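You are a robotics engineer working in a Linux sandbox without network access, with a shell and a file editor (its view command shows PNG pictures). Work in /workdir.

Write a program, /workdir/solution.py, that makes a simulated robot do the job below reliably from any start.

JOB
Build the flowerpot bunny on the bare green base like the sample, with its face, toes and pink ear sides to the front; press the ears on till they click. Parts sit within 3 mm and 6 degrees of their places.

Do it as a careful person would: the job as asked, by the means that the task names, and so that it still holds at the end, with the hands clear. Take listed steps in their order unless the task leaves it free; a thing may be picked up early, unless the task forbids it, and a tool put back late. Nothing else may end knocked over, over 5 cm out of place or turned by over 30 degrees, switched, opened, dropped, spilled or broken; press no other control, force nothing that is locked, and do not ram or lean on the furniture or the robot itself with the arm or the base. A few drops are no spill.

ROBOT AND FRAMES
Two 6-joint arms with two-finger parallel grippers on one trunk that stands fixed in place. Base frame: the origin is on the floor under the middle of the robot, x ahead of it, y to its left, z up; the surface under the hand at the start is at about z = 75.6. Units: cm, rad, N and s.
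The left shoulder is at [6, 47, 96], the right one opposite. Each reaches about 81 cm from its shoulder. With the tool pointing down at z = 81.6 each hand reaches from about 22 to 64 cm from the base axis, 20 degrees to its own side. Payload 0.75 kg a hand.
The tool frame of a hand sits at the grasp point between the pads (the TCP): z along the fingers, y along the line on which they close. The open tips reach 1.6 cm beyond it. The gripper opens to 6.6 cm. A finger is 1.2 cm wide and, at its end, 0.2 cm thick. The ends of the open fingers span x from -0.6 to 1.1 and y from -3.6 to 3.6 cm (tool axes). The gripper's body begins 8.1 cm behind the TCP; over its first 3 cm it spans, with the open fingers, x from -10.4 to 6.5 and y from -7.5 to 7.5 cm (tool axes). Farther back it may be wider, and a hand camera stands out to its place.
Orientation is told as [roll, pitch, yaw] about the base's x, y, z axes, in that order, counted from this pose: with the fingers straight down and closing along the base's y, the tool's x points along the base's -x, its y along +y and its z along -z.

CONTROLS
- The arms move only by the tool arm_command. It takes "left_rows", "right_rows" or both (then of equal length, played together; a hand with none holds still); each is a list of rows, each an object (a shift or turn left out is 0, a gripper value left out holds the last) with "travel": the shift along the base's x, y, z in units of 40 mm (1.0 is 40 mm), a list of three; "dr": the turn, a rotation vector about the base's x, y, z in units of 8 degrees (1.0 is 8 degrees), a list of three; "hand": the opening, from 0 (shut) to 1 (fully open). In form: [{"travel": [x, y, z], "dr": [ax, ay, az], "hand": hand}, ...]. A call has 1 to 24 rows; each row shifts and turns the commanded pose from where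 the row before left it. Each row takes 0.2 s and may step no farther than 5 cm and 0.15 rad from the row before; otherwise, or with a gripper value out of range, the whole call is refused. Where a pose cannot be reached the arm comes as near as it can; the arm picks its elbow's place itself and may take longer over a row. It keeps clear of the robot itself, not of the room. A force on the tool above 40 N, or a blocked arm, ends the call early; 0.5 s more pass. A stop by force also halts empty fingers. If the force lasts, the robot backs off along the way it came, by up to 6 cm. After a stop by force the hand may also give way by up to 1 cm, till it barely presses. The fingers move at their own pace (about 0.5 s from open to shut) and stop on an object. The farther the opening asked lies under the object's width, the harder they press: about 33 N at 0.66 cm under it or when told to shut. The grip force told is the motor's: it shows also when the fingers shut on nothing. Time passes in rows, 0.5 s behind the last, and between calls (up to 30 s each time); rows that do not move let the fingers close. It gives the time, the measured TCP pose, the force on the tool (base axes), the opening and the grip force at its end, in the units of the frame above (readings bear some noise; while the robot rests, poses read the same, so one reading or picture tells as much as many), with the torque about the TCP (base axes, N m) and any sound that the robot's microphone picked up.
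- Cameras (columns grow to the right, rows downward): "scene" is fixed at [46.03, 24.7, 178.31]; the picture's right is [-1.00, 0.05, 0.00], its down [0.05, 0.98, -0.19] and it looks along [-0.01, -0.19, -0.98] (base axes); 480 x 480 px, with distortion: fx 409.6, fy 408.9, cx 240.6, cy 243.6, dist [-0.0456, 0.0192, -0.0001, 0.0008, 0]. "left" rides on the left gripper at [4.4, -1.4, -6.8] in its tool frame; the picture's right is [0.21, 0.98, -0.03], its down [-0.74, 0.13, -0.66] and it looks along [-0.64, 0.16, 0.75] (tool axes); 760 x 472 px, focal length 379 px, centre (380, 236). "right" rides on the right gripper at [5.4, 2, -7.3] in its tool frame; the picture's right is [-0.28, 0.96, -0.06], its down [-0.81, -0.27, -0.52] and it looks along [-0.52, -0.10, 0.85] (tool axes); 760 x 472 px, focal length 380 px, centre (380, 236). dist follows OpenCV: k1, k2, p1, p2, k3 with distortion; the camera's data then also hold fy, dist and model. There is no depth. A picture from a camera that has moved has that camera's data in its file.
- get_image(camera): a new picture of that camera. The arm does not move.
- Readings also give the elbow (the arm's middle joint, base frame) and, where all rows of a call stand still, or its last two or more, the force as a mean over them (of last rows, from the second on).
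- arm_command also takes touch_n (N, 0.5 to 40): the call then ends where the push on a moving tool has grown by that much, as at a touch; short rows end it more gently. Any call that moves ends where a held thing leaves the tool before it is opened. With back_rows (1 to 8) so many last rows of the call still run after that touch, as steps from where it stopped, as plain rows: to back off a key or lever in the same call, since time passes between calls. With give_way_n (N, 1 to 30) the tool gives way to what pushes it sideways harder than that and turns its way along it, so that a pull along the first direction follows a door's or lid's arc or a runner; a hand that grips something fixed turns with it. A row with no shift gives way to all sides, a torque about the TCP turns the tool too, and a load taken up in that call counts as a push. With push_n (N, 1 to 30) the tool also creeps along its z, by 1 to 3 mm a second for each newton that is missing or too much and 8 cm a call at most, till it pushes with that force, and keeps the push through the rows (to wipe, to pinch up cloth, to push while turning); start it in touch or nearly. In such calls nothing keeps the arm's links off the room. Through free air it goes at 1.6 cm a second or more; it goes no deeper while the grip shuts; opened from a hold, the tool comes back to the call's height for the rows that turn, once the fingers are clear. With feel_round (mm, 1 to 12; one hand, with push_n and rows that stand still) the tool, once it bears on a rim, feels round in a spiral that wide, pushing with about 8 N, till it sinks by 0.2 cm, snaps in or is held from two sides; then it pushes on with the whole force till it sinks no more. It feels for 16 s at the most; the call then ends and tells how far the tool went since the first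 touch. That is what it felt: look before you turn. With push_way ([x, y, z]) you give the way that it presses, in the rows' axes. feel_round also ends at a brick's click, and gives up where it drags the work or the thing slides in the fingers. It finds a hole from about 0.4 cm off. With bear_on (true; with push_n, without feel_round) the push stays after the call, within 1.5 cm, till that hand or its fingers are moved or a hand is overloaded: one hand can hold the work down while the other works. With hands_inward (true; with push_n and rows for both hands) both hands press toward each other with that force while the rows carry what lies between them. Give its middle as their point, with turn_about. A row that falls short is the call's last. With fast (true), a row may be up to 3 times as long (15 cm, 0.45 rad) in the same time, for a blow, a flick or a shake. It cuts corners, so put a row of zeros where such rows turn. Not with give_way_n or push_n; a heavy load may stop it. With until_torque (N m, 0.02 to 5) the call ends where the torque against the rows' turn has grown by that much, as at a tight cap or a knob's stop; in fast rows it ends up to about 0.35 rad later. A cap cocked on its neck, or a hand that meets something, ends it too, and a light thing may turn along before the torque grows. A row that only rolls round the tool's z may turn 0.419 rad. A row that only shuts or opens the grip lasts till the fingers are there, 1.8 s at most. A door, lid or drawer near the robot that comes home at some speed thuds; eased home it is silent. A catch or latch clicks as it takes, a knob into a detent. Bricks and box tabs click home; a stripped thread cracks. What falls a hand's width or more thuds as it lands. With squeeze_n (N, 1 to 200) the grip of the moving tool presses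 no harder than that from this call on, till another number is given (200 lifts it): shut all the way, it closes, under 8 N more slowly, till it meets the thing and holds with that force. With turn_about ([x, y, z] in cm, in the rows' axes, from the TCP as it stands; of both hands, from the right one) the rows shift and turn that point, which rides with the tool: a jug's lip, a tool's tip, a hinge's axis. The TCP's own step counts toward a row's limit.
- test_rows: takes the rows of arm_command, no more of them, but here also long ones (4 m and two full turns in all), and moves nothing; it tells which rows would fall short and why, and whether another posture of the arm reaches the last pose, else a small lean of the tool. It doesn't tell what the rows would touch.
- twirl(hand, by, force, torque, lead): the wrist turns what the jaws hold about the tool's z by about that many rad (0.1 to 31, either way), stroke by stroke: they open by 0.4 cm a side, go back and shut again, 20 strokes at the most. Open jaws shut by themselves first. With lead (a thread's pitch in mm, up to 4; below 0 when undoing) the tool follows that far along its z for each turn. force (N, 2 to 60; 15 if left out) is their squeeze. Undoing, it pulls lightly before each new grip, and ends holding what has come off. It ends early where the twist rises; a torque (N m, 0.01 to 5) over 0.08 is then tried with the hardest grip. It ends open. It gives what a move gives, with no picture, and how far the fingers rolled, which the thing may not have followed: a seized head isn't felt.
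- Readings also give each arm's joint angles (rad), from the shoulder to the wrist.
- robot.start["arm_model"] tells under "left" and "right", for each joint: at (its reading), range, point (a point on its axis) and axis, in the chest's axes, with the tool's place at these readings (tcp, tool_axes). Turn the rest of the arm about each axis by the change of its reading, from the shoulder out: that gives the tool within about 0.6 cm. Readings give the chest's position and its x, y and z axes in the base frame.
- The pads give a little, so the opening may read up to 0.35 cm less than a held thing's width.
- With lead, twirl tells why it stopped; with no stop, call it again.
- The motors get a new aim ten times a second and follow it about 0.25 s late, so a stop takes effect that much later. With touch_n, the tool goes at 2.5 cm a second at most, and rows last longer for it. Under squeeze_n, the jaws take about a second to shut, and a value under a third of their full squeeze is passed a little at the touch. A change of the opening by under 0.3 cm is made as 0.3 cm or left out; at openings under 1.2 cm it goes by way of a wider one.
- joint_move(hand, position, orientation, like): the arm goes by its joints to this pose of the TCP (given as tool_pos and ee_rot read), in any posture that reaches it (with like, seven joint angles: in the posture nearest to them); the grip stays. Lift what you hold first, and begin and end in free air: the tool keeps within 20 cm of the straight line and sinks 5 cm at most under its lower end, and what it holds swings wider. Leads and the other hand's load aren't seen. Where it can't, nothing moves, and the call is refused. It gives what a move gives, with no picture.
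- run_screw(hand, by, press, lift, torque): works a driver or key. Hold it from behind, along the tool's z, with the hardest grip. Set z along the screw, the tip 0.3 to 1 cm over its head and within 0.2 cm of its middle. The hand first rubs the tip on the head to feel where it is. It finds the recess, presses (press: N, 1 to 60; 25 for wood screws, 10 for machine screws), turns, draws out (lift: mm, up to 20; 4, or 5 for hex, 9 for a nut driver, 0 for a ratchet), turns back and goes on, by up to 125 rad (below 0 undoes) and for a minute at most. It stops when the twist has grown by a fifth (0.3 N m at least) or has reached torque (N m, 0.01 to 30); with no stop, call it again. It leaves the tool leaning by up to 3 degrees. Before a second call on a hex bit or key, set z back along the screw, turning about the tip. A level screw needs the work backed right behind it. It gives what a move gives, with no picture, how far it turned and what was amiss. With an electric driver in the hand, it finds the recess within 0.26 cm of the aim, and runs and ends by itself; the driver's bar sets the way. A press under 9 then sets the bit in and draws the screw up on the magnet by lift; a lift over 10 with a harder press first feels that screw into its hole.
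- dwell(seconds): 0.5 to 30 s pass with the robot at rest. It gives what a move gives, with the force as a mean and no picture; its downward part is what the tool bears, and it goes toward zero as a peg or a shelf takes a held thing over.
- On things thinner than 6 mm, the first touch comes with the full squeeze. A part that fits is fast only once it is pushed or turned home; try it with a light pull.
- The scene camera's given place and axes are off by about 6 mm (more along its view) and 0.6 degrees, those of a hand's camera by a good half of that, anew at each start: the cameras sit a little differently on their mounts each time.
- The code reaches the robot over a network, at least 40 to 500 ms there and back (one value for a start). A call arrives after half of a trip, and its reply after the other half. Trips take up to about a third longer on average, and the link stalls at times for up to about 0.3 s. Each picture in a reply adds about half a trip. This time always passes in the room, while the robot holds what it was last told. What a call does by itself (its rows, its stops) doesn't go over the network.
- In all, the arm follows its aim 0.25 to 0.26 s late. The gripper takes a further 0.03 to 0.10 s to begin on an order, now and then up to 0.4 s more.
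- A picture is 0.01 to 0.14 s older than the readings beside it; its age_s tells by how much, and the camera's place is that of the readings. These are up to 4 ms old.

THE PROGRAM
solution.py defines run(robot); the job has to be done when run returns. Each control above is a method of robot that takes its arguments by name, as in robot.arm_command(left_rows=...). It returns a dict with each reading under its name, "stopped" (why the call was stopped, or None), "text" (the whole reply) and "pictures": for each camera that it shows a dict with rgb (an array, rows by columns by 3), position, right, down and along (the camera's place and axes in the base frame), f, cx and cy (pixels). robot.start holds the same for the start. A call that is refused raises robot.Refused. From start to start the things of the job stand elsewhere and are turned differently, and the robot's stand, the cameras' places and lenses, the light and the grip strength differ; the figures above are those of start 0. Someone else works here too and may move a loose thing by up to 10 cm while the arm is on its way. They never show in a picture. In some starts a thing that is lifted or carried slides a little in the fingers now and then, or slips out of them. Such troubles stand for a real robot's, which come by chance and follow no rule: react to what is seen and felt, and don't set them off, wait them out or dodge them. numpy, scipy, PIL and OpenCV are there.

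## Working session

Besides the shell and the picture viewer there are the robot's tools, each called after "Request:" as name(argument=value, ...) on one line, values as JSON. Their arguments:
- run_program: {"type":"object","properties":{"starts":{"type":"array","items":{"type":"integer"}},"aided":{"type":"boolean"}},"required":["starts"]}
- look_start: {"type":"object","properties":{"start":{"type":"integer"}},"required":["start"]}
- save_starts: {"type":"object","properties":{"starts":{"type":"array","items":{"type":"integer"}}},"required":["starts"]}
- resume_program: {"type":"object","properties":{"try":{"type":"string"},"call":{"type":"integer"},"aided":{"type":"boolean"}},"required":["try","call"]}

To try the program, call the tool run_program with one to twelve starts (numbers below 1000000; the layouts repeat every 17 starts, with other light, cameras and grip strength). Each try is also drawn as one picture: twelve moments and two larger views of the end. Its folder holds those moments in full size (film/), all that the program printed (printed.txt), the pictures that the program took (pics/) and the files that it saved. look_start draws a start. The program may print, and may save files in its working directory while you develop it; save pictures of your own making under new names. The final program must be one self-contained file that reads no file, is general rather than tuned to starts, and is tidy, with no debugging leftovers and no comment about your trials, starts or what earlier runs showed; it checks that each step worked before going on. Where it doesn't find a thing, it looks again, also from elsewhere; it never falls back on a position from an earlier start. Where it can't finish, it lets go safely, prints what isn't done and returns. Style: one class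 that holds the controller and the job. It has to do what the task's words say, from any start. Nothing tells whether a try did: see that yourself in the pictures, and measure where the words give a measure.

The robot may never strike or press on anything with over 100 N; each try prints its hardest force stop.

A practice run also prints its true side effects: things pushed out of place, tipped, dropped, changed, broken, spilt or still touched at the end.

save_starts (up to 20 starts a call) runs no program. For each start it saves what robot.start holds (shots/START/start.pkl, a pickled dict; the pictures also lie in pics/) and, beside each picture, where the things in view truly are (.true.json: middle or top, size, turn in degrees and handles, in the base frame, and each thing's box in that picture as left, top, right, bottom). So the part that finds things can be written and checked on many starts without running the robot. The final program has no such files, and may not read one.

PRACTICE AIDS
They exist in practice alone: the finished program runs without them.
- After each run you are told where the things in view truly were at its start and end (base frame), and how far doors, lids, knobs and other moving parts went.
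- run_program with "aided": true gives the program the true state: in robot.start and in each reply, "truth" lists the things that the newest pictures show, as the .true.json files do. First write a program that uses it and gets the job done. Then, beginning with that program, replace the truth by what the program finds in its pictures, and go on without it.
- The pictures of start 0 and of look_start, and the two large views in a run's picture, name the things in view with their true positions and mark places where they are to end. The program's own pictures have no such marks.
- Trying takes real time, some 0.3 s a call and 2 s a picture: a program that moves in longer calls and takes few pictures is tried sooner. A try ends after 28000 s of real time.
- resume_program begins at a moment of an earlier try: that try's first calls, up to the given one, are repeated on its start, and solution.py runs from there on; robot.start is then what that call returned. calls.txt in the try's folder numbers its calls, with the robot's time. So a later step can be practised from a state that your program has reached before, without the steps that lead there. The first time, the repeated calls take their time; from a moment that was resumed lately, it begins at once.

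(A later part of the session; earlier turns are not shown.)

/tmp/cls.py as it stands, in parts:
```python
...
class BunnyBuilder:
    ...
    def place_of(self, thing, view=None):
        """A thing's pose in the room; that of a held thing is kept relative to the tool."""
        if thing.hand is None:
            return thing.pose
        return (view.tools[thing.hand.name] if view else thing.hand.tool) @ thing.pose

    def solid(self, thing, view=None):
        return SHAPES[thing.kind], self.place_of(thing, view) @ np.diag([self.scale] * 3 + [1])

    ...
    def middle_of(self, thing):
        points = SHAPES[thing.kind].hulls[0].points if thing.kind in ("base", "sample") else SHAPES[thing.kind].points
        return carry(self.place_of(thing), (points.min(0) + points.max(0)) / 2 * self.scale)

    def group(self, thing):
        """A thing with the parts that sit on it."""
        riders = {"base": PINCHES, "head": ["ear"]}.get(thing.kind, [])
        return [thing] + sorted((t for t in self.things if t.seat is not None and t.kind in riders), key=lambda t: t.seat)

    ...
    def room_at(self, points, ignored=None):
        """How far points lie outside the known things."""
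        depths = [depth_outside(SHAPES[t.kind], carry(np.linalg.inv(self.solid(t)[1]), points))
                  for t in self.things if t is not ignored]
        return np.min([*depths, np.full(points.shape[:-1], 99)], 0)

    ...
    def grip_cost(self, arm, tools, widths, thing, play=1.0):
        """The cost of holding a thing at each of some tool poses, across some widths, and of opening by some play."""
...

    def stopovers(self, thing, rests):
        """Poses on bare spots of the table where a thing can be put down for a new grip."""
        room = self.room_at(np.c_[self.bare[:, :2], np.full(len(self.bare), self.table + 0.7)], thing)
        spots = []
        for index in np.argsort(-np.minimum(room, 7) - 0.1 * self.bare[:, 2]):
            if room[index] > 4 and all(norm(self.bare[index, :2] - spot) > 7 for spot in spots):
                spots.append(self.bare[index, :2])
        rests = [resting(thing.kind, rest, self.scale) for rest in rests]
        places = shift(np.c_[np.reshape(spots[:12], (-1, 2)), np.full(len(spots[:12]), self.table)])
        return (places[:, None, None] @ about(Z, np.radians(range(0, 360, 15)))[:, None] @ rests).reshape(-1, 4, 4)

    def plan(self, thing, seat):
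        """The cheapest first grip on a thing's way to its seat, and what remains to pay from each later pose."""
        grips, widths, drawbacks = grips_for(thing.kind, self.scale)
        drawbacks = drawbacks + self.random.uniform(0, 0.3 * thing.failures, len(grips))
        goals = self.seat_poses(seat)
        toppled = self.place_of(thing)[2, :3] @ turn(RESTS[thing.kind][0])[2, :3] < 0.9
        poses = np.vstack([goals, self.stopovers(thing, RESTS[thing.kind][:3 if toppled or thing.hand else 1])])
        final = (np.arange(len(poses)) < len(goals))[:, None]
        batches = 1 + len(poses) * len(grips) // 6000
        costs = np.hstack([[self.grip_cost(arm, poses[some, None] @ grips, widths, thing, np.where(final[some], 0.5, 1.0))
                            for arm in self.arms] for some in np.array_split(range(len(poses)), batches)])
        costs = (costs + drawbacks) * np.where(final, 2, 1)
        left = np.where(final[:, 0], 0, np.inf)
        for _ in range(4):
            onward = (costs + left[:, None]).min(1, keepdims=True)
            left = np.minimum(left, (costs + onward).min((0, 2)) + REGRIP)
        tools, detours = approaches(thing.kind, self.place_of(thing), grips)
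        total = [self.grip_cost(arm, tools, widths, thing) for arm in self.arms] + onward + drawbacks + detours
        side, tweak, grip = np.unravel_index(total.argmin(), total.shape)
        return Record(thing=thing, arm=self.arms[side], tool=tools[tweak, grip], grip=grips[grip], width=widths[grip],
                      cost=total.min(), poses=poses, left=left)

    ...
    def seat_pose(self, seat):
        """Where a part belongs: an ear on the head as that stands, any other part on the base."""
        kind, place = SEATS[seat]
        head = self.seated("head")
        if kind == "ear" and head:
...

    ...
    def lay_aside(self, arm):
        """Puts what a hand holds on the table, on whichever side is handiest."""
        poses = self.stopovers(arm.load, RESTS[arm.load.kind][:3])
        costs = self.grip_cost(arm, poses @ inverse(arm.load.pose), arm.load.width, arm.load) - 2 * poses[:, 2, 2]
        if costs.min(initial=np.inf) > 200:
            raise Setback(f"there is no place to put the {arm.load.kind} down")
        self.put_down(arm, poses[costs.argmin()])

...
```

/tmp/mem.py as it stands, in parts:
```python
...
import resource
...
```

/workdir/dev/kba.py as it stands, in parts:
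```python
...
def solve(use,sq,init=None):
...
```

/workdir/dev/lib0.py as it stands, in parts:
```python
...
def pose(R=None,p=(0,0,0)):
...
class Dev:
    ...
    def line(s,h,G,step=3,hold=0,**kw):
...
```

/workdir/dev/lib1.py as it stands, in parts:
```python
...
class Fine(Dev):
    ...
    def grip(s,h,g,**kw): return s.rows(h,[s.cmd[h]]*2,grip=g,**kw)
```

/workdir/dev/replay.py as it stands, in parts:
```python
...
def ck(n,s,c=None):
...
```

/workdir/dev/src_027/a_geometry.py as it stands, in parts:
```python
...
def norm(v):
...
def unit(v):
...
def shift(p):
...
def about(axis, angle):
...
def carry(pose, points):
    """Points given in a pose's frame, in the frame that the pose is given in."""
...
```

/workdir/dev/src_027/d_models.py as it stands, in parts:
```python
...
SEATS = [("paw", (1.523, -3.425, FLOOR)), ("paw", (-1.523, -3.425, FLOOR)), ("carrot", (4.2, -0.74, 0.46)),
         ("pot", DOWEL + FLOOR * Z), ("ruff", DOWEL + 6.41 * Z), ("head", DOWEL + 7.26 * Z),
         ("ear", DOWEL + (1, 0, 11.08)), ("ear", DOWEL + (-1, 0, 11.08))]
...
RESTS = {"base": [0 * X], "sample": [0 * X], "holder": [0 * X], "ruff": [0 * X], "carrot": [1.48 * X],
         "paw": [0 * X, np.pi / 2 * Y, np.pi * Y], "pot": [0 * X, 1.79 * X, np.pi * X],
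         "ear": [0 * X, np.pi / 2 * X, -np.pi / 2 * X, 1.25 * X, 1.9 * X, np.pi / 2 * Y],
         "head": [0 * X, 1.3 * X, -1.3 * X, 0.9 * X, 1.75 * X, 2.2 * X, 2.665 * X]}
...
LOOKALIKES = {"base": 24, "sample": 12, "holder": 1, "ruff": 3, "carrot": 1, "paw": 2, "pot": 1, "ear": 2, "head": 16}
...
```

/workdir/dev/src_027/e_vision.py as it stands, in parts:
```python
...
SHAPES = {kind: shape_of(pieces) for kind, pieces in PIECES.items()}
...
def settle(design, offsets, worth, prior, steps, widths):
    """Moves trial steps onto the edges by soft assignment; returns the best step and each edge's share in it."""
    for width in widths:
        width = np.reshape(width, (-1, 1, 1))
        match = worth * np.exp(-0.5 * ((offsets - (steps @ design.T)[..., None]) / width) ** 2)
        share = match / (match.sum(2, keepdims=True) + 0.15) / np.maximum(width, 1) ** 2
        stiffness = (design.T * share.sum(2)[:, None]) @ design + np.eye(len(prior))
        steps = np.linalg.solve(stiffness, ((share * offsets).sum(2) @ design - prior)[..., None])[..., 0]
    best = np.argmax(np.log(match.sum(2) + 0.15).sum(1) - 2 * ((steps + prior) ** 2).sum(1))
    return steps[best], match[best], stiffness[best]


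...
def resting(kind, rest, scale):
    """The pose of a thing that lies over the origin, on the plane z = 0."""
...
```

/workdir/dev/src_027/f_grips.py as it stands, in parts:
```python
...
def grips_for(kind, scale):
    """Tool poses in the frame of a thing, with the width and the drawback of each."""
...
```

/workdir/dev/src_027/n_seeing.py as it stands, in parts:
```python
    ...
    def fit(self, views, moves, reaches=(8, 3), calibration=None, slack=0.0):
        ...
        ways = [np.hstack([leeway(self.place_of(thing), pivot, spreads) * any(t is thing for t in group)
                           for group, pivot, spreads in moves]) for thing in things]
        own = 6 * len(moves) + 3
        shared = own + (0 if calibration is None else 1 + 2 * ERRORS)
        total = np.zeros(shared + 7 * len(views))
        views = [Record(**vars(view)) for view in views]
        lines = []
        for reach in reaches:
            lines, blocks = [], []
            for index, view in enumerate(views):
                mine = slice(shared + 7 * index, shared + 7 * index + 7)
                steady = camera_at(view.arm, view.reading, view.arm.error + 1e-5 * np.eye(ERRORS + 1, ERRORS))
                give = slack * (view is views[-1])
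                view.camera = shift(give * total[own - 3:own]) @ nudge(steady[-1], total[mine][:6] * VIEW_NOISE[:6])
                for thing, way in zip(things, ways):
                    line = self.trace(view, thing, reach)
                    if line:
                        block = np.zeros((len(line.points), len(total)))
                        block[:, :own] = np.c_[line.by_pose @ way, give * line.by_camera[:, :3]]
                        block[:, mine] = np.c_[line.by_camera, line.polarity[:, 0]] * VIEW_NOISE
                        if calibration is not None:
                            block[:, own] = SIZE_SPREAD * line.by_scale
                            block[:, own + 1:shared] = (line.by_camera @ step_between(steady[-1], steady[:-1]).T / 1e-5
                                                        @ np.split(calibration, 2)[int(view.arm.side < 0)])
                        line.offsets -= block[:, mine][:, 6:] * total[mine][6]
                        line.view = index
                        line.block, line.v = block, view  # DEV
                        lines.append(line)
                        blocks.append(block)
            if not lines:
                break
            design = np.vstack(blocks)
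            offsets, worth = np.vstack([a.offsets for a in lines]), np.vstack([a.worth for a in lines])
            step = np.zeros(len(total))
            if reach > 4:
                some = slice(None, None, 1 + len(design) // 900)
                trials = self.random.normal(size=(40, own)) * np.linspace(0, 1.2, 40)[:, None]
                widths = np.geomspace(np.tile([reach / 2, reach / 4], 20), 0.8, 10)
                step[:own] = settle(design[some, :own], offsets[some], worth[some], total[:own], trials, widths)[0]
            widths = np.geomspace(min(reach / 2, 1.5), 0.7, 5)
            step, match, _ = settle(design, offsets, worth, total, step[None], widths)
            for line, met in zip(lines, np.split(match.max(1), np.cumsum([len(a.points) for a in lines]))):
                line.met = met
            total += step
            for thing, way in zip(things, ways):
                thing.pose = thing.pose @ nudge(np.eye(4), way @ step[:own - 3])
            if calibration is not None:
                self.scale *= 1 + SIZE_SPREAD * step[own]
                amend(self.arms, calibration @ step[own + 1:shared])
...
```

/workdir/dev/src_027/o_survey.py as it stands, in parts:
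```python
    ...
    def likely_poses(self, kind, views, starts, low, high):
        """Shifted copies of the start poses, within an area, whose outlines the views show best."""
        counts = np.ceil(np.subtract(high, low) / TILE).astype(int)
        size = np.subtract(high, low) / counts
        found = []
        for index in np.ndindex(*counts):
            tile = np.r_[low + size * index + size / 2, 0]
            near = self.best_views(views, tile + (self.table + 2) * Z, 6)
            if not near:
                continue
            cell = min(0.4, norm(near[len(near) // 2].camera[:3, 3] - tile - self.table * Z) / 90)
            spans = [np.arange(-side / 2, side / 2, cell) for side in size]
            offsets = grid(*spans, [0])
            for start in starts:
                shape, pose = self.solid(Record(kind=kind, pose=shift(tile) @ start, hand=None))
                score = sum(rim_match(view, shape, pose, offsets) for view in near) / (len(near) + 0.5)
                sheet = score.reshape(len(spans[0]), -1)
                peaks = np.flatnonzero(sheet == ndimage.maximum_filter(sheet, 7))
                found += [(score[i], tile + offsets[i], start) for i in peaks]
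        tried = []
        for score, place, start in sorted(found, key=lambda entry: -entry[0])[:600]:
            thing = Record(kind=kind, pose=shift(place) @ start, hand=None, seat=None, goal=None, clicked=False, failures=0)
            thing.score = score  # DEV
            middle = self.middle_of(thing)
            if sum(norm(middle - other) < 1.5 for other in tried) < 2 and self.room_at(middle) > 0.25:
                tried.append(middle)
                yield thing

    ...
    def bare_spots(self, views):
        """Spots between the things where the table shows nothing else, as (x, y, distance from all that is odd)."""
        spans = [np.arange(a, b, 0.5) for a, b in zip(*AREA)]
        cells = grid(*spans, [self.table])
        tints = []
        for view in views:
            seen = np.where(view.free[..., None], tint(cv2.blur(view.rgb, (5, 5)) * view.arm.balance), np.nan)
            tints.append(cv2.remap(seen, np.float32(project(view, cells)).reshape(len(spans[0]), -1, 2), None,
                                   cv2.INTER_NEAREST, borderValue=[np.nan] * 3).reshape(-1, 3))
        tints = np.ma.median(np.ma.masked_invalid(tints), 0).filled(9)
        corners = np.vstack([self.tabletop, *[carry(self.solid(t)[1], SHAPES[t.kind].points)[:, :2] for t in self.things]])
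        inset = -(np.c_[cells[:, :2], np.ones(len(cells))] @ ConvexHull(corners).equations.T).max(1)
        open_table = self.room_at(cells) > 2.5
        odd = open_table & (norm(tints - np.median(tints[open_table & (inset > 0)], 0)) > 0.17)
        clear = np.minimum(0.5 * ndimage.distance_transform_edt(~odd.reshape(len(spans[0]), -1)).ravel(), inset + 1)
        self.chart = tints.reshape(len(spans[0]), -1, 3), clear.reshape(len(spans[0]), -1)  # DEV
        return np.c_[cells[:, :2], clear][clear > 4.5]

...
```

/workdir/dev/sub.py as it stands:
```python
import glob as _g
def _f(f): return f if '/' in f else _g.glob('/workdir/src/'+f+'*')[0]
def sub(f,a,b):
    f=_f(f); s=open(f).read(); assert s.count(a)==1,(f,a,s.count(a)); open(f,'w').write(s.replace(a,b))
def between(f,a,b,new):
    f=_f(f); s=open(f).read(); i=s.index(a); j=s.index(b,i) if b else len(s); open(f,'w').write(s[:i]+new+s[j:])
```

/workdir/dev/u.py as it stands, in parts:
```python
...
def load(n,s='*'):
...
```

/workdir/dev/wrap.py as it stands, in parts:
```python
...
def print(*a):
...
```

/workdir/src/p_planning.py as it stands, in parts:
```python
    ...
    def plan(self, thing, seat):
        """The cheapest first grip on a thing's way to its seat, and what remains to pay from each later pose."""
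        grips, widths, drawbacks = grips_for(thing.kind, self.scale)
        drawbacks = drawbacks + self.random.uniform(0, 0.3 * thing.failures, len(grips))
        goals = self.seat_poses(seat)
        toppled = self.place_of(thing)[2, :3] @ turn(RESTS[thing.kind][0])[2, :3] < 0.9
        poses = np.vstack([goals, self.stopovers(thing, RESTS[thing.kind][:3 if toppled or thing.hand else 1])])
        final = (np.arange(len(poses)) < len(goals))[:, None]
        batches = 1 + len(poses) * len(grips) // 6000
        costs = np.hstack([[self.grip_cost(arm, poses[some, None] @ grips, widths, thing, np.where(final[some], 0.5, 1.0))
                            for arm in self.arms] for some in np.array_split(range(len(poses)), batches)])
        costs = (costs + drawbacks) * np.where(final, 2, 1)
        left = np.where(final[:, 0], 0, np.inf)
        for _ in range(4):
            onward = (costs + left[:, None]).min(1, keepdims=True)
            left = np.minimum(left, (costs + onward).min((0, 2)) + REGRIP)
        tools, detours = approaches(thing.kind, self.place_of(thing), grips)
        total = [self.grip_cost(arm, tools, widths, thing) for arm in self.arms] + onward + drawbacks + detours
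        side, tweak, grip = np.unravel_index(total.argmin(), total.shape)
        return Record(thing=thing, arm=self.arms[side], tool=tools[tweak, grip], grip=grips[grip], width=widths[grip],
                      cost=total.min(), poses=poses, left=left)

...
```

```bash
cd /workdir; pkill -f 'while true' ; head -60 /tmp/mon.txt | paste - - - | cut -c1-170; cat /sys/fs/cgroup/memory.max /sys/fs/cgroup/memory.events 2>/dev/null; dmesg 2>/dev/null | tail -3; cat runs/027_start145/out.txt | cut -c1-150; ls runs/027_start145; python3 dev/score.py 27
```

```text
18:23:37	Mem:            3984         362        3412          13         446        3622	0 27 14 4 3 3 3 3 3 1 0 0 0 0 
18:23:57	Mem:            3984         358        3415          13         446        3625	0 27 14 4 3 3 3 3 3 1 0 0 0 0 
18:24:17	Mem:            3984         414        3347          13         459        3570	0 96 27 15 14 4 4 3 3 3 3 3 3 1 
18:24:37	Mem:            3984         599        3153          13         467        3384	0 106 101 101 96 27 18 15 15 15 14 4 4 4 
18:24:57	Mem:            3984         692        3046          13         481        3291	0 117 110 110 108 97 27 19 15 15 15 15 14 4 
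18:25:17	Mem:            3984         839        2881          13         500        3145	0 126 120 120 118 108 97 97 27 21 15 15 15 15 
18:25:37	Mem:            3984        1185        2502          13         534        2799	0 229 129 129 127 116 108 107 100 96 96 27 24 15 
18:25:57	Mem:            3984        1654        2005          13         563        2330	0 280 236 233 168 125 119 118 110 105 104 88 27 26 
18:26:18	Mem:            3984        1703        1946          13         572        2281	0 297 209 201 201 133 128 126 120 115 115 106 97 27 
18:26:38	Mem:            3984        2164        1460          13         597        1820	0 345 256 248 234 211 205 188 131 127 125 115 108 27 
18:26:58	Mem:            3984        2457        1160          13         605        1527	0 345 295 295 290 237 187 181 171 135 133 125 116 27 
18:27:18	Mem:            3984        2614         995          13         613        1370	0 345 302 301 290 235 229 204 201 200 172 146 127 27 
18:27:38	Mem:            3984        2709         902          13         610        1275	0 346 305 302 297 237 201 201 200 195 195 185 163 27 
18:27:58	Mem:            3984        2973         642          13         607        1011	0 403 342 341 297 264 249 226 200 186 182 175 167 27 
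18:28:18	Mem:            3984        3131         495          13         595         852	0 358 345 344 339 298 294 283 258 202 200 192 186 27 
18:28:38	Mem:            3984        3237         397          13         587         746	0 381 345 344 341 307 297 295 295 252 222 211 188 27 
18:28:59	Mem:            3984        3425         212          13         584         559	0 381 345 344 341 308 302 300 298 293 268 268 201 27 
18:29:19	Mem:            3984        3499         149          13         574         485	0 381 345 344 341 308 305 302 301 299 295 286 219 27 
18:29:39	Mem:            3984        3531         118          13         572         452	0 345 344 341 336 328 311 303 302 302 301 293 259 27 
18:29:59	Mem:            3984        3735         128          13         358         249	0 412 400 342 338 335 327 318 318 305 304 296 286 27 
CHECKPOINT 0 t 0.0
jaws 0.84 [-0.346  0.235 -0.009  0.004 -0.003 -0.003]
jaws 0.81 [-0.611 -0.12   0.395 -0.002 -0.003  0.002]
cal 296 [ 0.011  0.009  0.012 -0.001 -0.003  0.   ] [-0.011 -0.009 -0.012 -0.003  0.003  0.   ] 0.00018
find base ['0.50/0.48'] others ['0.09/0.24', '0.14/0.23', '0.09/0.20', '0.07/0.20', '0.08/0.17', '0.09/0.16']
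find sample ['0.45/0.39'] others ['0.10/0.14', '0.06/0.13', '0.06/0.13', '0.07/0.13', '0.05/0.12', '0.06/0.12']
find holder ['0.58/0.33'] others ['0.35/0.31', '0.24/0.27', '0.31/0.26']
find head ['0.63/0.58'] others ['0.16/0.35', '0.17/0.34', '0.14/0.33', '0.17/0.29', '0.16/0.27']
find pot ['0.52/0.51'] others ['0.17/0.32', '0.11/0.29', '0.18/0.27', '0.12/0.23', '0.11/0.22']
find ruff ['0.55/0.57'] others ['0.17/0.30', '0.17/0.27', '0.11/0.23', '0.12/0.20', '0.13/0.20']
find carrot ['0.65/0.49'] others ['0.21/0.25', '0.19/0.24', '0.24/0.24', '0.19/0.24']
find paw ['0.53/0.61', '0.50/0.47'] others ['0.17/0.31', '0.12/0.30']
calls.txt
ck_0.pkl
film
film.png
out.txt
pics
printed.txt
solution.py
132 paw 0.08/0/y-1 paw 0.06/0/y0 car 0.01/0 pot 0.06/0 ruf 0.11/0 hea 0.10/0/y1 ear 0.16/0/y1 ear 0.18/0/y-2
138 paw 0.13/0/y0 paw 0.13/0/y0 car 0.04/0 pot 0.15/0 ruf 0.13/0 hea 0.15/0/y0 ear 0.12/0/y-2 ear 0.14/0/y1
146 paw 0.12/0/y0 paw 0.10/0/y0 car 0.03/0 pot 0.09/0 ruf 0.07/0 hea 0.07/0/y-1 ear 0.08/0/y1 ear 0.12/0/y-2
147 paw 0.09/0/y-1 paw 0.11/0/y0 car 0.08/0 pot 0.14/0 ruf 0.05/0 hea 0.07/0/y1 ear 0.10/0/y0 ear 0.09/0/y1
148 paw 0.05/0/y0 paw 0.08/0/y0 car 0.07/0 pot 0.06/0 ruf 0.07/0 hea 0.06/0/y1 ear 0.07/0/y-2 ear 0.07/0/y1
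149 paw 0.14/0/y-1 paw 0.08/0/y0 car 0.08/0 pot 0.06/0 ruf 0.10/0 hea 0.11/0/y1 ear 0.15/0/y1 ear 0.17/0/y1
150 paw 0.03/0/y0 paw 0.06/0/y0 car 0.06/0 pot 0.07/0 ruf 0.09/0 hea 28.21/105/y15 ear 17.56/0/y-146 ear 19.27/0/y-146
152 paw 0.05/0/y0 paw 0.06/0/y0 car 0.12/0 pot 0.08/0 ruf 0.14/0 hea 0.11/0/y-1 ear 0.17/0/y-1 ear 0.17/0/y1
153 paw 0.10/0/y0 paw 0.10/0/y0 car 0.06/0 pot 0.08/0 ruf 0.10/0 hea 0.07/0/y1 ear 0.09/0/y0 ear 0.08/0/y1
154 paw 0.11/0/y0 paw 0.11/0/y0 car 0.13/0 pot 0.11/0 ruf 0.11/0 hea 0.14/0/y0 ear 0.10/0/y-1 ear 0.14/0/y1
158 paw 0.08/0/y0 paw 0.10/0/y0 car 0.06/0 pot 0.10/0 ruf 0.15/0 hea 0.05/0/y1 ear 0.10/0/y3 ear 0.09/0/y1
```

```bash
cd /workdir && grep -n "PLAN\|Setback\|FOUND\|CHECK\|review head" runs/027_start150/out.txt | tail -42 | cut -c1-150
```

```text
140:PLAN 3 pot left 3.28
173:CHECKPOINT 219 t 356.7
174:PLAN 4 ruff left 0.36
207:CHECKPOINT 255 t 409.6
208:PLAN 5 head left 0.25
225:Setback: the left arm was held up: stopped in row 9 (left hand): the held thing left the tool; the commanded pose is now the measured one
226:CHECKPOINT 271 t 440.3
260:  review head 0.04/0.71 [ 0.47  0.01 -0.16  0.    0.01 -0.1 ]
295:FOUND head 0.7 [54.6 25.1 77.3] [ 0.96  0.11 -0.25]
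296:CHECKPOINT 349 t 594.2
297:PLAN 5 head left 649.06
298:Setback: no grip gets the head to its seat
299:CHECKPOINT 349 t 594.2
333:  review head 0.75/0.70 [-0.02  0.02  0.02 -0.    0.01 -0.  ]
338:CHECKPOINT 405 t 688.6
339:PLAN 5 head left 648.99
340:Setback: no grip gets the head to its seat
341:CHECKPOINT 405 t 688.6
375:  review head 0.75/0.70 [-0.01  0.    0.03 -0.   -0.   -0.01]
380:CHECKPOINT 461 t 777.6
381:PLAN 5 head left 649.96
382:Setback: no grip gets the head to its seat
383:CHECKPOINT 461 t 777.6
417:  review head 0.75/0.70 [ 0.    0.   -0.01 -0.    0.    0.  ]
422:CHECKPOINT 517 t 867.0
423:PLAN 5 head left 649.44
424:Setback: no grip gets the head to its seat
425:CHECKPOINT 517 t 867.0
459:  review head 0.74/0.70 [ 0.01 -0.01 -0.04  0.   -0.    0.  ]
464:CHECKPOINT 573 t 956.3
465:PLAN 5 head left 650.32
466:Setback: no grip gets the head to its seat
467:CHECKPOINT 573 t 956.3
501:  review head 0.75/0.70 [ 0.03  0.02  0.03  0.    0.   -0.  ]
506:CHECKPOINT 629 t 1046.3
507:PLAN 5 head left 651.69
508:Setback: no grip gets the head to its seat
509:CHECKPOINT 629 t 1046.3
543:  review head 0.74/0.70 [-0.03 -0.    0.01  0.   -0.    0.  ]
548:CHECKPOINT 685 t 1137.9
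549:PLAN 5 head left 652.91
550:Setback: no grip gets the head to its seat
```

```bash
cd /workdir && cat > /tmp/h.py <<'EOF'
exec(open('/workdir/dev/env.py').read()); exec(open('/workdir/dev/replay.py').read())
b=ck(27,150,349)
for t in b.things: print(t.kind,t.seat,b.middle_of(t),t.pose[:3,2],getattr(t,'merit',0))
h=[t for t in b.things if t.kind=='head'][0]
print(len(b.bare),b.stopovers(h,RESTS['head'][:1])[::24,:2,3].tolist())
p=b.plan(h,5); print(p.cost,np.sort(p.left)[[0,1,2,10,50,100,200]])
g,w,d=grips_for('head',b.scale)
for a in b.arms:
    c=b.grip_cost(a,h.pose@g,w,h); print(np.sort(c)[:10]); c=b.grip_cost(a,b.seat_pose(5)@g,w,h,.5); print(np.sort(c)[:10])
EOF
python3 /tmp/h.py; sed -n 208,226p runs/027_start150/out.txt | cut -c1-150; sed -n 255,296p runs/027_start150/out.txt | cut -c1-150
```

```text
base None [46.986 -0.965 75.658] [-0.007  0.004  1.   ] 0.6995928856866463
sample None [ 43.418 -33.969  75.975] [0.002 0.    1.   ] 0.5430702541157597
holder None [ 44.262 -20.203  75.644] [ 0.001 -0.001  1.   ] 0.7444593685024542
pot 3 [48.117 -0.965 78.954] [0.001 0.002 1.   ] 0.5445752280552707
ruff 4 [48.146 -1.012 81.933] [-0.007  0.001  1.   ] 0.5973473662499021
carrot 2 [46.139 -5.158 78.484] [-0.009  0.01   1.   ] 0.7573719813757503
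paw 0 [43.446 -2.433 77.183] [-0.004  0.004  1.   ] 0.5502494694878872
paw 1 [43.548  0.619 77.139] [-0.002  0.001  1.   ] 0.5905507483586409
ear None [ 43.755 -21.797  79.275] [-0.001  0.     1.   ] 0.5987889157916836
ear None [ 46.416 -16.529  79.361] [ 0.01  -0.008  1.   ] 0.5598239464066245
head None [54.587 25.102 77.295] [ 0.963  0.107 -0.249] 0.7024728717024633
5871 [[52.0, 11.101865776146266], [52.0, 18.601865776146266], [54.5, 26.101865776146266], [58.5, 7.601865776146266], [39.5, -11.398134223853734], [53.0, 33.10186577614626], [45.0, 12.101865776146266], [60.5, 30.101865776146266], [58.5, 15.101865776146266], [47.5, 24.101865776146266], [65.5, 7.101865776146266], [54.5, 40.60186577614626]]
649.0292317178577 [0.    1.94  1.94  2.144 2.144 2.3   2.604]
[0.214 0.217 0.233 0.233 0.275 0.279 0.281 0.312 0.473 0.559]
[0.09  0.09  0.097 0.111 0.14  0.141 0.148 0.148 0.164 0.166]
[inf inf inf inf inf inf inf inf inf inf]
[0.099 0.101 0.102 0.103 0.103 0.104 0.105 0.136 0.15  0.156]
PLAN 5 head left 0.25
  travel left cost 0.6 2 [ 0.97  0.47  1.79 -0.68  0.83  1.68]
  257 confirm head support [0.72] all 0.72 moved [0.02 0.01 0.02] [0.  0.1 0. ]
  front 1.0 0.0
  creep 3 0.18
  262 confirm head support [0.68] all 0.68 moved [ 0.   -0.03 -0.03] [-0.1 -0.   0. ]
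  front 2.0 0.0
  creep 1 0.11
  at [-0.01  0.   -0.02]
  width 4.84 5.044560282971505
  267 held head support [0.48] all 0.48 moved [-0.08  0.02  0.06] [-0.7  0.1 -0.6]
  viewpoint 1.43 dist 22 dip 64 front 0.47
  travel right cost 2.5 4 [ 1.01  0.33  2.   -1.77  0.66  0.66]
  270 confirm base support [0.58] all 0.58 moved [ 0.14  0.11 -0.06] [ 0.3 -0.3 -0.5]
  front 0 0
  travel left cost 1.7 4 [ 0.8   0.74  1.05  0.2   0.85 -0.38]
  SOUND heard thud
Setback: the left arm was held up: stopped in row 9 (left hand): the held thing left the tool; the commanded pose is now the measured one
CHECKPOINT 271 t 440.3
  travel right cost 0.7 2 [0.43 0.09 1.41 0.22 1.91 0.56]
  travel right cost 0.5 2 [ 0.2 -0.1  1.6  0.   1.3  0. ]
  review base 0.69/0.70 [-0.11 -0.14  0.04 -0.01 -0.    0.01]
  review sample 0.55/0.54 [ 0.01  0.    0.05 -0.   -0.    0.  ]
  review holder 0.80/0.74 [ 0.02  0.01 -0.02  0.    0.   -0.  ]
  review head 0.04/0.71 [ 0.47  0.01 -0.16  0.    0.01 -0.1 ]
  review ear 0.52/0.60 [ 0.02 -0.   -0.02 -0.    0.    0.04]
  review ear 0.52/0.56 [-0.03  0.01  0.02  0.    0.01  0.01]
  sits ruff 0.65 [ 0.04 -0.05  0.03  0.   -0.  ] twist 120.6
  sits carrot 0.52 [-0.    0.04 -0.02 -0.01 -0.  ] twist -179.8
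  sits paw 0.53 [ 0.03 -0.03  0.04  0.    0.01] twist -0.3
  sits paw 0.54 [-0.02  0.02  0.08 -0.    0.  ] twist 0.4
find head ['0.64/0.38'] others ['0.11/0.16', '0.11/0.15', '0.06/0.11', '0.06/0.11']
find head ['0.63/0.46'] others ['0.24/0.35', '0.21/0.34', '0.08/0.20']
find head ['0.63/0.45'] others ['0.17/0.34', '0.15/0.33', '0.07/0.20']
find head ['0.65/0.33'] others ['0.22/0.34', '0.09/0.19', '0.11/0.18']
find head ['0.57/0.47'] others ['0.28/0.35', '0.25/0.34', '0.10/0.21', '0.06/0.19']
find head ['0.78/0.34'] others ['0.10/0.20', '0.11/0.19']
find head ['0.82/0.32'] others ['0.28/0.34', '0.26/0.34']
  viewpoint 1.83 dist 20 dip 36 front 0.56
  travel left cost 1.0 2 [0.13 0.63 1.46 0.69 0.83 2.46]
  viewpoint 1.72 dist 17 dip 39 front 0.62
  travel left cost 0.7 2 [ 0.17  0.46  1.86  0.99  0.71 -0.1 ]
  viewpoint 1.91 dist 20 dip 38 front 0.61
  travel left cost 0.8 2 [ 0.67  0.77  1.05 -0.59  1.29  2.16]
  travel left cost 1.0 2 [ 0.2 -0.1  1.6  0.   1.3  0. ]
  viewpoint 2.32 dist 31 dip 51 front -0.78
  travel right cost 2.0 2 [ 1.09  0.93  0.86 -0.9   0.72 -0.83]
  viewpoint 2.05 dist 29 dip 58 front 0.80
  travel right cost 0.9 2 [ 1.09  0.95  0.87 -0.06  0.38  1.2 ]
  viewpoint 2.52 dist 34 dip 60 front 0.60
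  travel right cost 0.6 2 [ 0.85  0.86  0.88 -0.19  0.66 -0.78]
  travel right cost 1.6 2 [ 0.2 -0.1  1.6  0.   1.3  0. ]
find head ['0.50/0.33'] others []
find head ['0.55/0.49'] others []
find head ['0.49/0.52'] others []
find head ['0.51/0.54'] others []
find head ['0.70/0.47'] others []
find head ['0.64/0.53'] others []
find head ['0.61/0.53'] others []
FOUND head 0.7 [54.6 25.1 77.3] [ 0.96  0.11 -0.25]
CHECKPOINT 349 t 594.2
```

View /workdir/runs/027_start150/film.png

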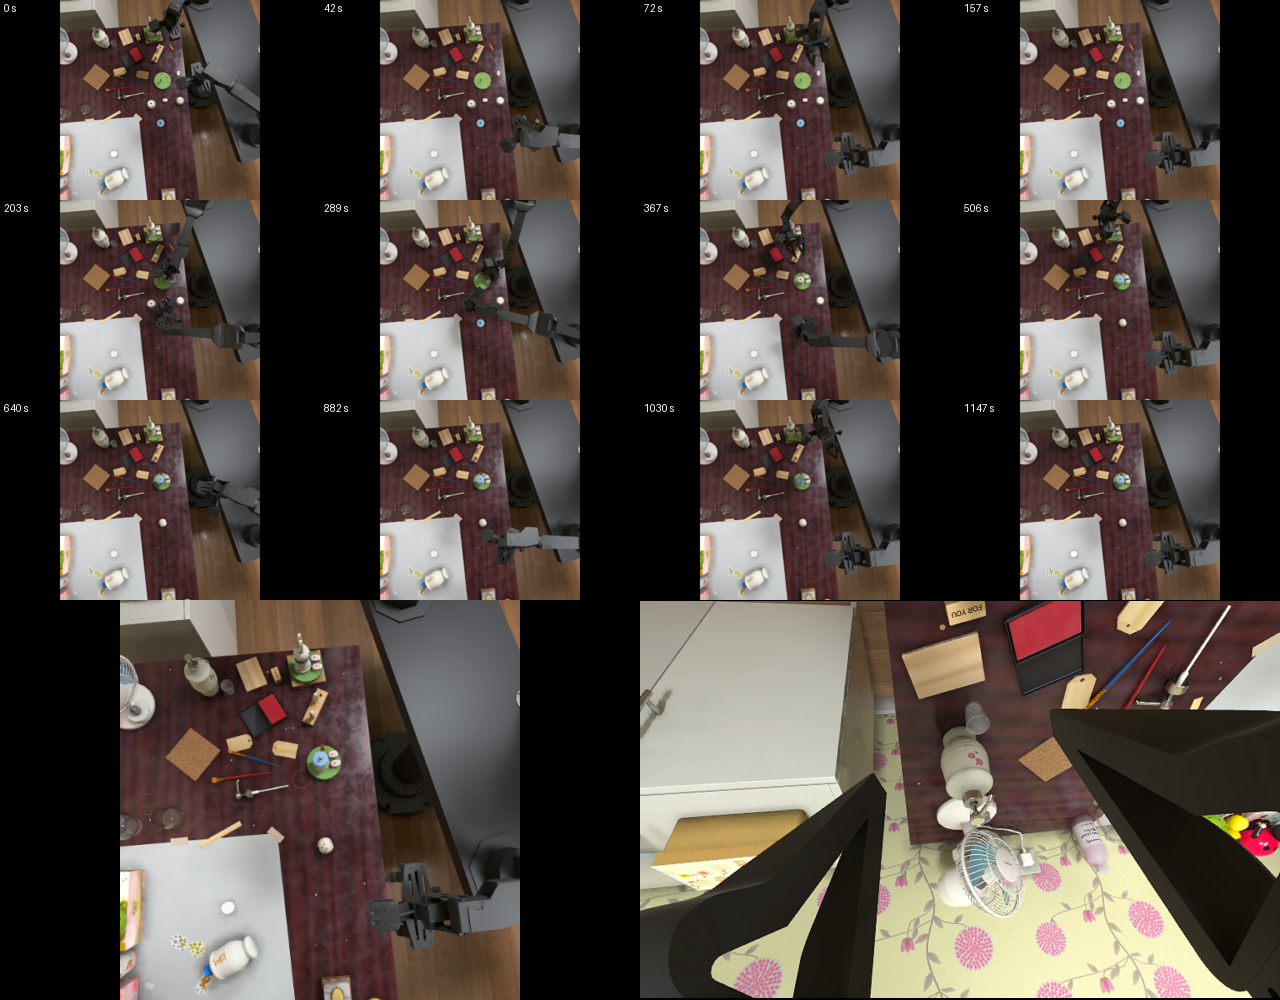

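```bash
cd /workdir && ls dev; cat > /tmp/e4.py <<'EOF'
exec(open('/workdir/dev/sub.py').read())
between('p_','    def stopovers','    def plan(','''    def stopovers(self, thing, ways):
        """Poses on bare spots of the table where a thing can be put down, in some of its ways, for a new grip."""
        room = self.room_at(np.c_[self.bare[:, :2], np.full(len(self.bare), self.table + 0.7)], thing)
        spots = []
        for index in np.argsort(-np.minimum(room, 7) - 0.1 * self.bare[:, 2]):
            if room[index] > 4 and len(spots) < 12 and all(norm(self.bare[index, :2] - spot) > 7 for spot in spots):
                spots.append(self.bare[index, :2])
        rests = np.array(RESTS[thing.kind][:ways])
        if thing.kind == "head":  # it lies as well on any side, so it can stay on the one that is down
            rests = carry(about(Z, -np.arctan2(*self.place_of(thing)[2, :2])), rests)
        rests = [resting(thing.kind, rest, self.scale) for rest in rests]
        places = shift(np.c_[np.reshape(spots, (-1, 2)), np.full(len(spots), self.table)])
        return (places[:, None, None] @ about(Z, np.radians(range(0, 360, 15)))[:, None] @ rests).reshape(-1, 4, 4)

''')
sub('p_','self.stopovers(thing, RESTS[thing.kind][:3 if toppled or thing.hand else 1])','self.stopovers(thing, 3 if toppled or thing.hand else 1)')
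sub('r_','self.stopovers(arm.load, RESTS[arm.load.kind][:3])','self.stopovers(arm.load, 3)')
EOF
python3 /tmp/e4.py
cat > dev/cover.py <<'EOF'
# plan coverage for parts lying anyhow
exec(open('/workdir/dev/env.py').read()); exec(open('/workdir/dev/replay.py').read())
import re
from multiprocessing import Pool
S=[132,138,146,147,148,149,152,153,154,158]
def one(job):
    seat,rank,k=job; rng=np.random.default_rng(1000*seat+100*rank+k); s=S[k%10]; kind=SEATS[seat][0]
    c=int(re.search(r'CHECKPOINT (\d+) .*\nPLAN %d '%seat,open('/workdir/runs/027_start%d/out.txt'%s).read()).group(1)); b=ck(27,s,c)
    t=[t for t in b.things if t.kind==kind and t.seat is None][0]; a,z=b.middle_of(t),b.middle_of(b.things[0])
    for i in range(999):
        p=a+(z-a)*rng.uniform()+rng.normal(0,3,3); p[2]=b.table
        t.pose=shift(p)@about(Z,rng.uniform(0,6.3))@resting(kind,RESTS[kind][rank],b.scale)@about(Z,rng.integers(LOOKALIKES[kind])*2*np.pi/LOOKALIKES[kind])
        gap=b.room_at(np.vstack([b.middle_of(t),carry(b.solid(t)[1],SHAPES[kind].points)]),t).min()
        if gap>0: break
    t.failures=1; t0=time.time(); cost=b.plan(t,seat).cost
    return seat,rank,k,cost,gap,p[:2].round(),time.time()-t0
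jobs=[(seat,rank,k) for seat in eval(sys.argv[1]) for rank in range(len(RESTS[SEATS[seat][0]])) for k in range(int(sys.argv[2]))]
if __name__=='__main__':
  with Pool(2) as P: R=P.map(one,jobs,1)
  for key,g in itertools.groupby(R,lambda r:r[:2]):
    g=list(g); print(SEATS[key[0]][0],RESTS[SEATS[key[0]][0]][key[1]].round(1),'median %.1f time %.0f'%(np.median([r[3] for r in g]),np.mean([r[6] for r in g])),*['| k%d cost %.0f gap %.1f %s'%r[2:6] for r in g if r[3]>50])
EOF
sed -i 's/RESTS\[.head.\]\[:1\]/1/' /tmp/h.py; export OMP_NUM_THREADS=1; python3 /tmp/h.py | tail -5 | head -1; time python3 dev/cover.py "[1,2,3,4,5,7]" 10
```

```text
all_find.sh
anchored.pkl
bench.py
cal_102.pkl
cal_103.pkl
cal_104.pkl
cal_105.pkl
cal_107.pkl
cal_108.pkl
cal_109.pkl
cal_110.pkl
cal_111.pkl
cal_112.pkl
cal_113.pkl
cal_114.pkl
cal_13.pkl
cal_4.pkl
e1.py
e2.py
env.py
flex.py
heldtruth.py
kba.py
kba6.pkl
kfit.py
lib0.py
lib1.py
meas.py
mk.py
old16.py
optsurvey.py
replay.py
scales.pkl
score.py
see.py
sf1.py
sf2.py
sf_finger.py
sfm.py
sfm4.pkl
sfm6.pkl
shapefit.py
src_016
src_020
src_022
src_025
src_027
sub.py
supports.py
sysid.py
t1.py
t2.py
t3.py
t4.py
t5.py
t_cal.py
t_find.py
t_plan.py
tail.py
trace.py
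twist.py
u.py
wrap.py
x1.py
x2.py
yaws.py
3.567701414763153 [0.    1.94  1.94  2.144 2.144 2.3   3.089]
paw [0. 0. 0.] median 2.6 time 1
paw [0.  1.6 0. ] median 10.3 time 3 | k3 cost 155 gap 4.2 [39. -0.] | k6 cost 132 gap 5.1 [35. 10.]
paw [0.  3.1 0. ] median 10.6 time 3 | k4 cost 453 gap 8.1 [62. -0.]
carrot [1.5 0.  0. ] median 6.2 time 1 | k5 cost 159 gap 0.4 [58. -4.] | k8 cost 223 gap 0.4 [61. -1.]
pot [0. 0. 0.] median 3.3 time 1
pot [1.8 0.  0. ] median 6.2 time 2 | k8 cost inf gap 4.5 [62. 13.]
pot [3.1 0.  0. ] median 7.2 time 2
ruff [0. 0. 0.] median 0.6 time 5
head [0. 0. 0.] median 0.8 time 5
head [1.3 0.  0. ] median 3.4 time 5 | k9 cost inf gap 5.1 [61.  7.]
head [-1.3 -0.  -0. ] median 3.4 time 5 | k8 cost inf gap 0.4 [61. -3.] | k9 cost inf gap 3.4 [60.  5.]
head [0.9 0.  0. ] median 2.1 time 6
head [1.8 0.  0. ] median 3.9 time 6 | k8 cost 298 gap 1.4 [46. -2.]
head [2.2 0.  0. ] median 4.5 time 5 | k1 cost 130 gap 1.0 [53.  8.] | k8 cost 217 gap 5.2 [42. -3.]
head [2.7 0.  0. ] median 5.7 time 6 | k6 cost 111 gap 0.3 [51. 19.] | k7 cost 110 gap 1.6 [46.  9.] | k8 cost 301 gap 8.3 [35. -5.] | k9 cost 416 gap 11.2 [58. 14.]
ear [0. 0. 0.] median 3.4 time 2
ear [1.6 0.  0. ] median 13.6 time 5 | k0 cost inf gap 2.3 [61. -2.] | k8 cost 148 gap 0.5 [52. -6.]
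ear [-1.6 -0.  -0. ] median 12.3 time 4 | k0 cost 425 gap 3.1 [55. -9.]
ear [1.2 0.  0. ] median 11.1 time 4 | k0 cost 223 gap 2.7 [56. -7.] | k2 cost 173 gap 0.2 [ 38. -16.]
ear [1.9 0.  0. ] median 13.5 time 5 | k0 cost 302 gap 0.3 [52. -6.] | k2 cost 169 gap 0.0 [ 38. -12.]
ear [0.  1.6 0. ] median 10.1 time 5 | k0 cost 354 gap 0.5 [ 44. -10.] | k7 cost 127 gap 0.9 [41. -4.]
real	6m48.557s
user	13m28.722s
sys	0m1.263s
```

```bash
cd /workdir && ls -lt dev/*.py /tmp/*.py | head -30; grep -l "drop" /tmp/*.py dev/*.py; grep -c "left the tool" runs/0*/out.txt | grep -v ":0"; ls -d runs/02[0-5]* | tr '\n' ' '
```

```text
-rw-r--r-- 1 agent agent 64724 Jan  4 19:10 /tmp/cls.py
-rw-r--r-- 1 agent agent   534 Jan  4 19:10 /tmp/h.py
-rw-r--r-- 1 agent agent  1534 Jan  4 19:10 dev/cover.py
-rw-r--r-- 1 agent agent  1384 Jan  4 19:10 /tmp/e4.py
-rw-r--r-- 1 agent agent  1293 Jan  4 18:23 /tmp/e3.py
-rw-r--r-- 1 agent agent   782 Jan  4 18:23 /tmp/l.py
-rw-r--r-- 1 agent agent   917 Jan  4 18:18 /tmp/mem.py
-rw-r--r-- 1 agent agent  1064 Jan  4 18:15 /tmp/e2.py
-rw-r--r-- 1 agent agent  6115 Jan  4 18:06 /tmp/d_keep.py
-rw-r--r-- 1 agent agent   588 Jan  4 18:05 /tmp/c1.py
-rw-r--r-- 1 agent agent  3211 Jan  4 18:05 /tmp/e1.py
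-rw-r--r-- 1 agent agent  1591 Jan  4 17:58 dev/bench.py
-rw-r--r-- 1 agent agent   687 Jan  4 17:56 /tmp/a.py
-rw-r--r-- 1 agent agent   984 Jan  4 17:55 dev/score.py
-rw-r--r-- 1 agent agent   699 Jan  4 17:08 /tmp/e.py
-rw-r--r-- 1 agent agent  1368 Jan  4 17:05 dev/twist.py
-rw-r--r-- 1 agent agent  1245 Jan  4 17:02 dev/trace.py
-rw-r--r-- 1 agent agent   344 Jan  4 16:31 /tmp/c.py
-rw-r--r-- 1 agent agent   796 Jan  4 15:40 dev/mk.py
-rw-r--r-- 1 agent agent  2815 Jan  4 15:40 dev/wrap.py
-rw-r--r-- 1 agent agent  2750 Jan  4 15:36 dev/replay.py
-rw-r--r-- 1 agent agent   894 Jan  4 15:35 /tmp/d.py
-rw-r--r-- 1 agent agent   346 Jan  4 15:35 dev/sub.py
-rw-r--r-- 1 agent agent   720 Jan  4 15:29 /tmp/b.py
-rw-r--r-- 1 agent agent   723 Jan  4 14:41 dev/heldtruth.py
-rw-r--r-- 1 agent agent   731 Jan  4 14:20 dev/t5.py
-rw-r--r-- 1 agent agent   779 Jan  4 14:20 dev/t4.py
-rw-r--r-- 1 agent agent  1129 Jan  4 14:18 dev/sf2.py
-rw-r--r-- 1 agent agent   624 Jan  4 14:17 dev/t3.py
-rw-r--r-- 1 agent agent   448 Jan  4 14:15 dev/supports.py
runs/017_start105/out.txt:1
runs/018_start104/out.txt:1
runs/022_start119/out.txt:1
runs/022_start126/out.txt:1
runs/027_start147/out.txt:1
runs/027_start149/out.txt:1
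runs/027_start150/out.txt:1
runs/020_start104 runs/020_start105 runs/020_start110 runs/020_start113 runs/021_start119 runs/021_start120 runs/021_start121 runs/021_start122 runs/021_start123 runs/021_start124 runs/022_start119 runs/022_start122 runs/022_start125 runs/022_start126 runs/022_start127 runs/022_start129 runs/023_start119 runs/024_start119 runs/025_start128 runs/025_start129 runs/025_start130 runs/025_start131 runs/025_start132 runs/025_start133 runs/025_start134 runs/025_start135 runs/025_start136 runs/025_start143 
```

```bash
cd /workdir && cat > /tmp/e5.py <<'EOF'
exec(open('/workdir/dev/sub.py').read())
sub('o_','''        tried = []
        for score, place, start in sorted(found, key=lambda entry: -entry[0])[:600]:
''','''            found = sorted(found, key=lambda entry: -entry[0])[:600]
        for view in views:
            view.rims.clear()
        tried = []
        for score, place, start in found:
''')
sub('n_','block = np.zeros((len(line.points), len(total)))','block = np.zeros((len(line.points), len(total)), np.float32)')
sub('n_','''                        line.block, line.v = block, view  # DEV
''','')
sub('e_','''        stiffness = (design.T * share.sum(2)[:, None]) @ design + np.eye(len(prior))
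        steps = np.linalg.solve(stiffness, ((share * offsets).sum(2) @ design - prior)[..., None])[..., 0]
''','''        stiffness = (design.T * np.float32(share.sum(2))[:, None]) @ design + np.eye(len(prior))
        steps = np.linalg.solve(stiffness, (np.float32((share * offsets).sum(2)) @ design - prior)[..., None])[..., 0]
''')
sub('e_','(steps @ design.T)','(np.float32(steps) @ design.T)')
sub('e_','return steps[best], match[best], stiffness[best]','return steps[best], match[best]')
sub('n_','step, match, _ = settle','step, match = settle')
sub('p_','len(grips) // 6000','len(grips) // 2000')
sub('o_','tints = np.ma.median(np.ma.masked_invalid(tints), 0).filled(9)','''tints = np.sort(tints, 0)
        tints = np.nan_to_num(np.take_along_axis(tints, np.isfinite(tints).sum(0)[None] // 2, 0)[0], nan=9)''')
EOF
cp -r src /tmp/src_before32; python3 /tmp/e5.py; OMP_NUM_THREADS=1 python3 /tmp/mem.py 138 | grep -v "^find"
```

```text
RSS log 122 122 traced [13, 14] cpu 0
RSS views 196 196 traced [60, 61] cpu 1
jaws 0.77 [ 0.07   0.097  0.099  0.001 -0.001 -0.001]
RSS seat_camera 226 226 traced [60, 88] cpu 1
jaws 0.77 [-0.448  0.056  0.324  0.004  0.001 -0.004]
RSS seat_camera 227 227 traced [60, 88] cpu 2
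RSS feature_tracks 329 274 traced [60, 87] cpu 13
cal 447 [-0.     0.073  0.018 -0.004 -0.003  0.   ] [ 0.    -0.073 -0.018 -0.002  0.003 -0.   ] 0.00019
RSS calibrate 329 275 traced [60, 72] cpu 14
RSS find 329 259 traced [60, 103] cpu 19
RSS level 329 271 traced [60, 74] cpu 20
RSS find 379 269 traced [60, 181] cpu 49
RSS find 379 277 traced [60, 104] cpu 60
RSS find 379 276 traced [60, 103] cpu 64
RSS find 379 275 traced [60, 103] cpu 67
RSS find 379 275 traced [60, 103] cpu 69
RSS find 379 286 traced [60, 129] cpu 86
RSS find 379 275 traced [60, 104] cpu 94
RSS level 379 274 traced [60, 132] cpu 101
RSS bare_spots 398 312 traced [61, 163] cpu 101
RSS stock 398 312 traced [61, 61] cpu 101
76.47256149059196 1.019097315953685 [array([-0.009,  0.005,  0.001,  0.035,  0.012, -0.064]), array([-0.01 , -0.   , -0.002,  0.018,  0.027,  0.007])]
76.44050855360426 1.0192083995809458 [array([-0.009,  0.005,  0.001,  0.035,  0.012, -0.064]), array([-0.009,  0.001, -0.002,  0.018,  0.027,  0.009])]
RSS freed 398 312 traced [27, 61] cpu 101
RSS plan 398 312 traced [27, 46] cpu 103
RSS plan 398 312 traced [27, 79] cpu 108
```

```bash
cd /workdir && cat > /tmp/e6.py <<'EOF'
exec(open('/workdir/dev/sub.py').read())
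sub('n_','block = np.zeros((len(line.points), len(total)), np.float32)','block = np.zeros((len(line.points), len(total)))')
sub('e_','np.float32(share.sum(2))','share.sum(2)')
sub('e_','np.float32((share * offsets).sum(2))','(share * offsets).sum(2)')
sub('e_','(np.float32(steps) @ design.T)','(steps @ design.T)')
sub('n_','lines, blocks = [], []','lines, design = [], []')
sub('n_','blocks.append(block)','design.append(block)')
sub('n_','design = np.vstack(blocks)','design = np.vstack(design)')
sub('o_','open_table = self.room_at(cells) > 2.5','open_table = np.hstack([self.room_at(some) for some in np.array_split(cells, 8)]) > 2.5')
# stopovers: a toppled thing may also be moved as it lies; oblique pinches on the head
between('p_','        rests = np.array(RESTS[thing.kind][:ways])','        rests = [resting(','''        rests, up = RESTS[thing.kind][:1], self.place_of(thing)[2, :3]
        if anyhow:
            axis = unit(np.cross(up, Z))
            sides = [norm(RESTS["head"][1]) * axis] if thing.kind == "head" else RESTS[thing.kind][1:3]
            rests = [*rests, *sides, np.arctan2(norm(up[:2]), up[2]) * axis]
''')
sub('p_','''    def stopovers(self, thing, ways):
        """Poses on bare spots of the table where a thing can be put down, in some of its ways, for a new grip."""''','''    def stopovers(self, thing, anyhow):
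        """Poses on bare spots where a thing can be put down: in its usual way, or also on a side or tilted as it is."""''')
sub('p_','self.stopovers(thing, 3 if toppled or thing.hand else 1)','self.stopovers(thing, toppled or thing.hand)')
sub('r_','self.stopovers(arm.load, 3)','self.stopovers(arm.load, True)')
EOF
python3 /tmp/e6.py; sed -i 's/^tracemalloc.start()//' /tmp/mem.py; OMP_NUM_THREADS=1 python3 /tmp/mem.py 138 | grep -v "^find" | cut -c1-150
```

```text
RSS log 105 104 traced [0, 0] cpu 0
RSS views 156 156 traced [0, 0] cpu 1
jaws 0.77 [ 0.07   0.097  0.099  0.001 -0.001 -0.001]
RSS seat_camera 185 174 traced [0, 0] cpu 1
jaws 0.77 [-0.449  0.056  0.326  0.004  0.002 -0.004]
RSS seat_camera 186 175 traced [0, 0] cpu 1
RSS feature_tracks 262 178 traced [0, 0] cpu 11
cal 462 [-0.     0.086  0.017 -0.004 -0.003  0.   ] [ 0.    -0.086 -0.017 -0.002  0.003 -0.   ] 0.00019
RSS calibrate 262 195 traced [0, 0] cpu 12
RSS find 262 192 traced [0, 0] cpu 15
RSS level 262 211 traced [0, 0] cpu 15
RSS find 309 204 traced [0, 0] cpu 29
RSS find 309 209 traced [0, 0] cpu 32
RSS find 309 208 traced [0, 0] cpu 34
RSS find 309 208 traced [0, 0] cpu 36
RSS find 309 208 traced [0, 0] cpu 37
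RSS find 309 219 traced [0, 0] cpu 44
RSS find 309 208 traced [0, 0] cpu 47
RSS level 314 195 traced [0, 0] cpu 51
RSS bare_spots 314 221 traced [0, 0] cpu 52
RSS stock 314 221 traced [0, 0] cpu 52
76.45521740187031 1.019112938524257 [array([-0.009,  0.006,  0.001,  0.035,  0.012, -0.064]), array([-0.01 , -0.   , -0.002,  0.018,  0.027,  0.007])]
76.44050855360426 1.0192083995809458 [array([-0.009,  0.005,  0.001,  0.035,  0.012, -0.064]), array([-0.009,  0.001, -0.002,  0.018,  0.027,  0.009])
RSS freed 314 221 traced [0, 0] cpu 52
RSS plan 314 221 traced [0, 0] cpu 53
RSS plan 314 239 traced [0, 0] cpu 57
```

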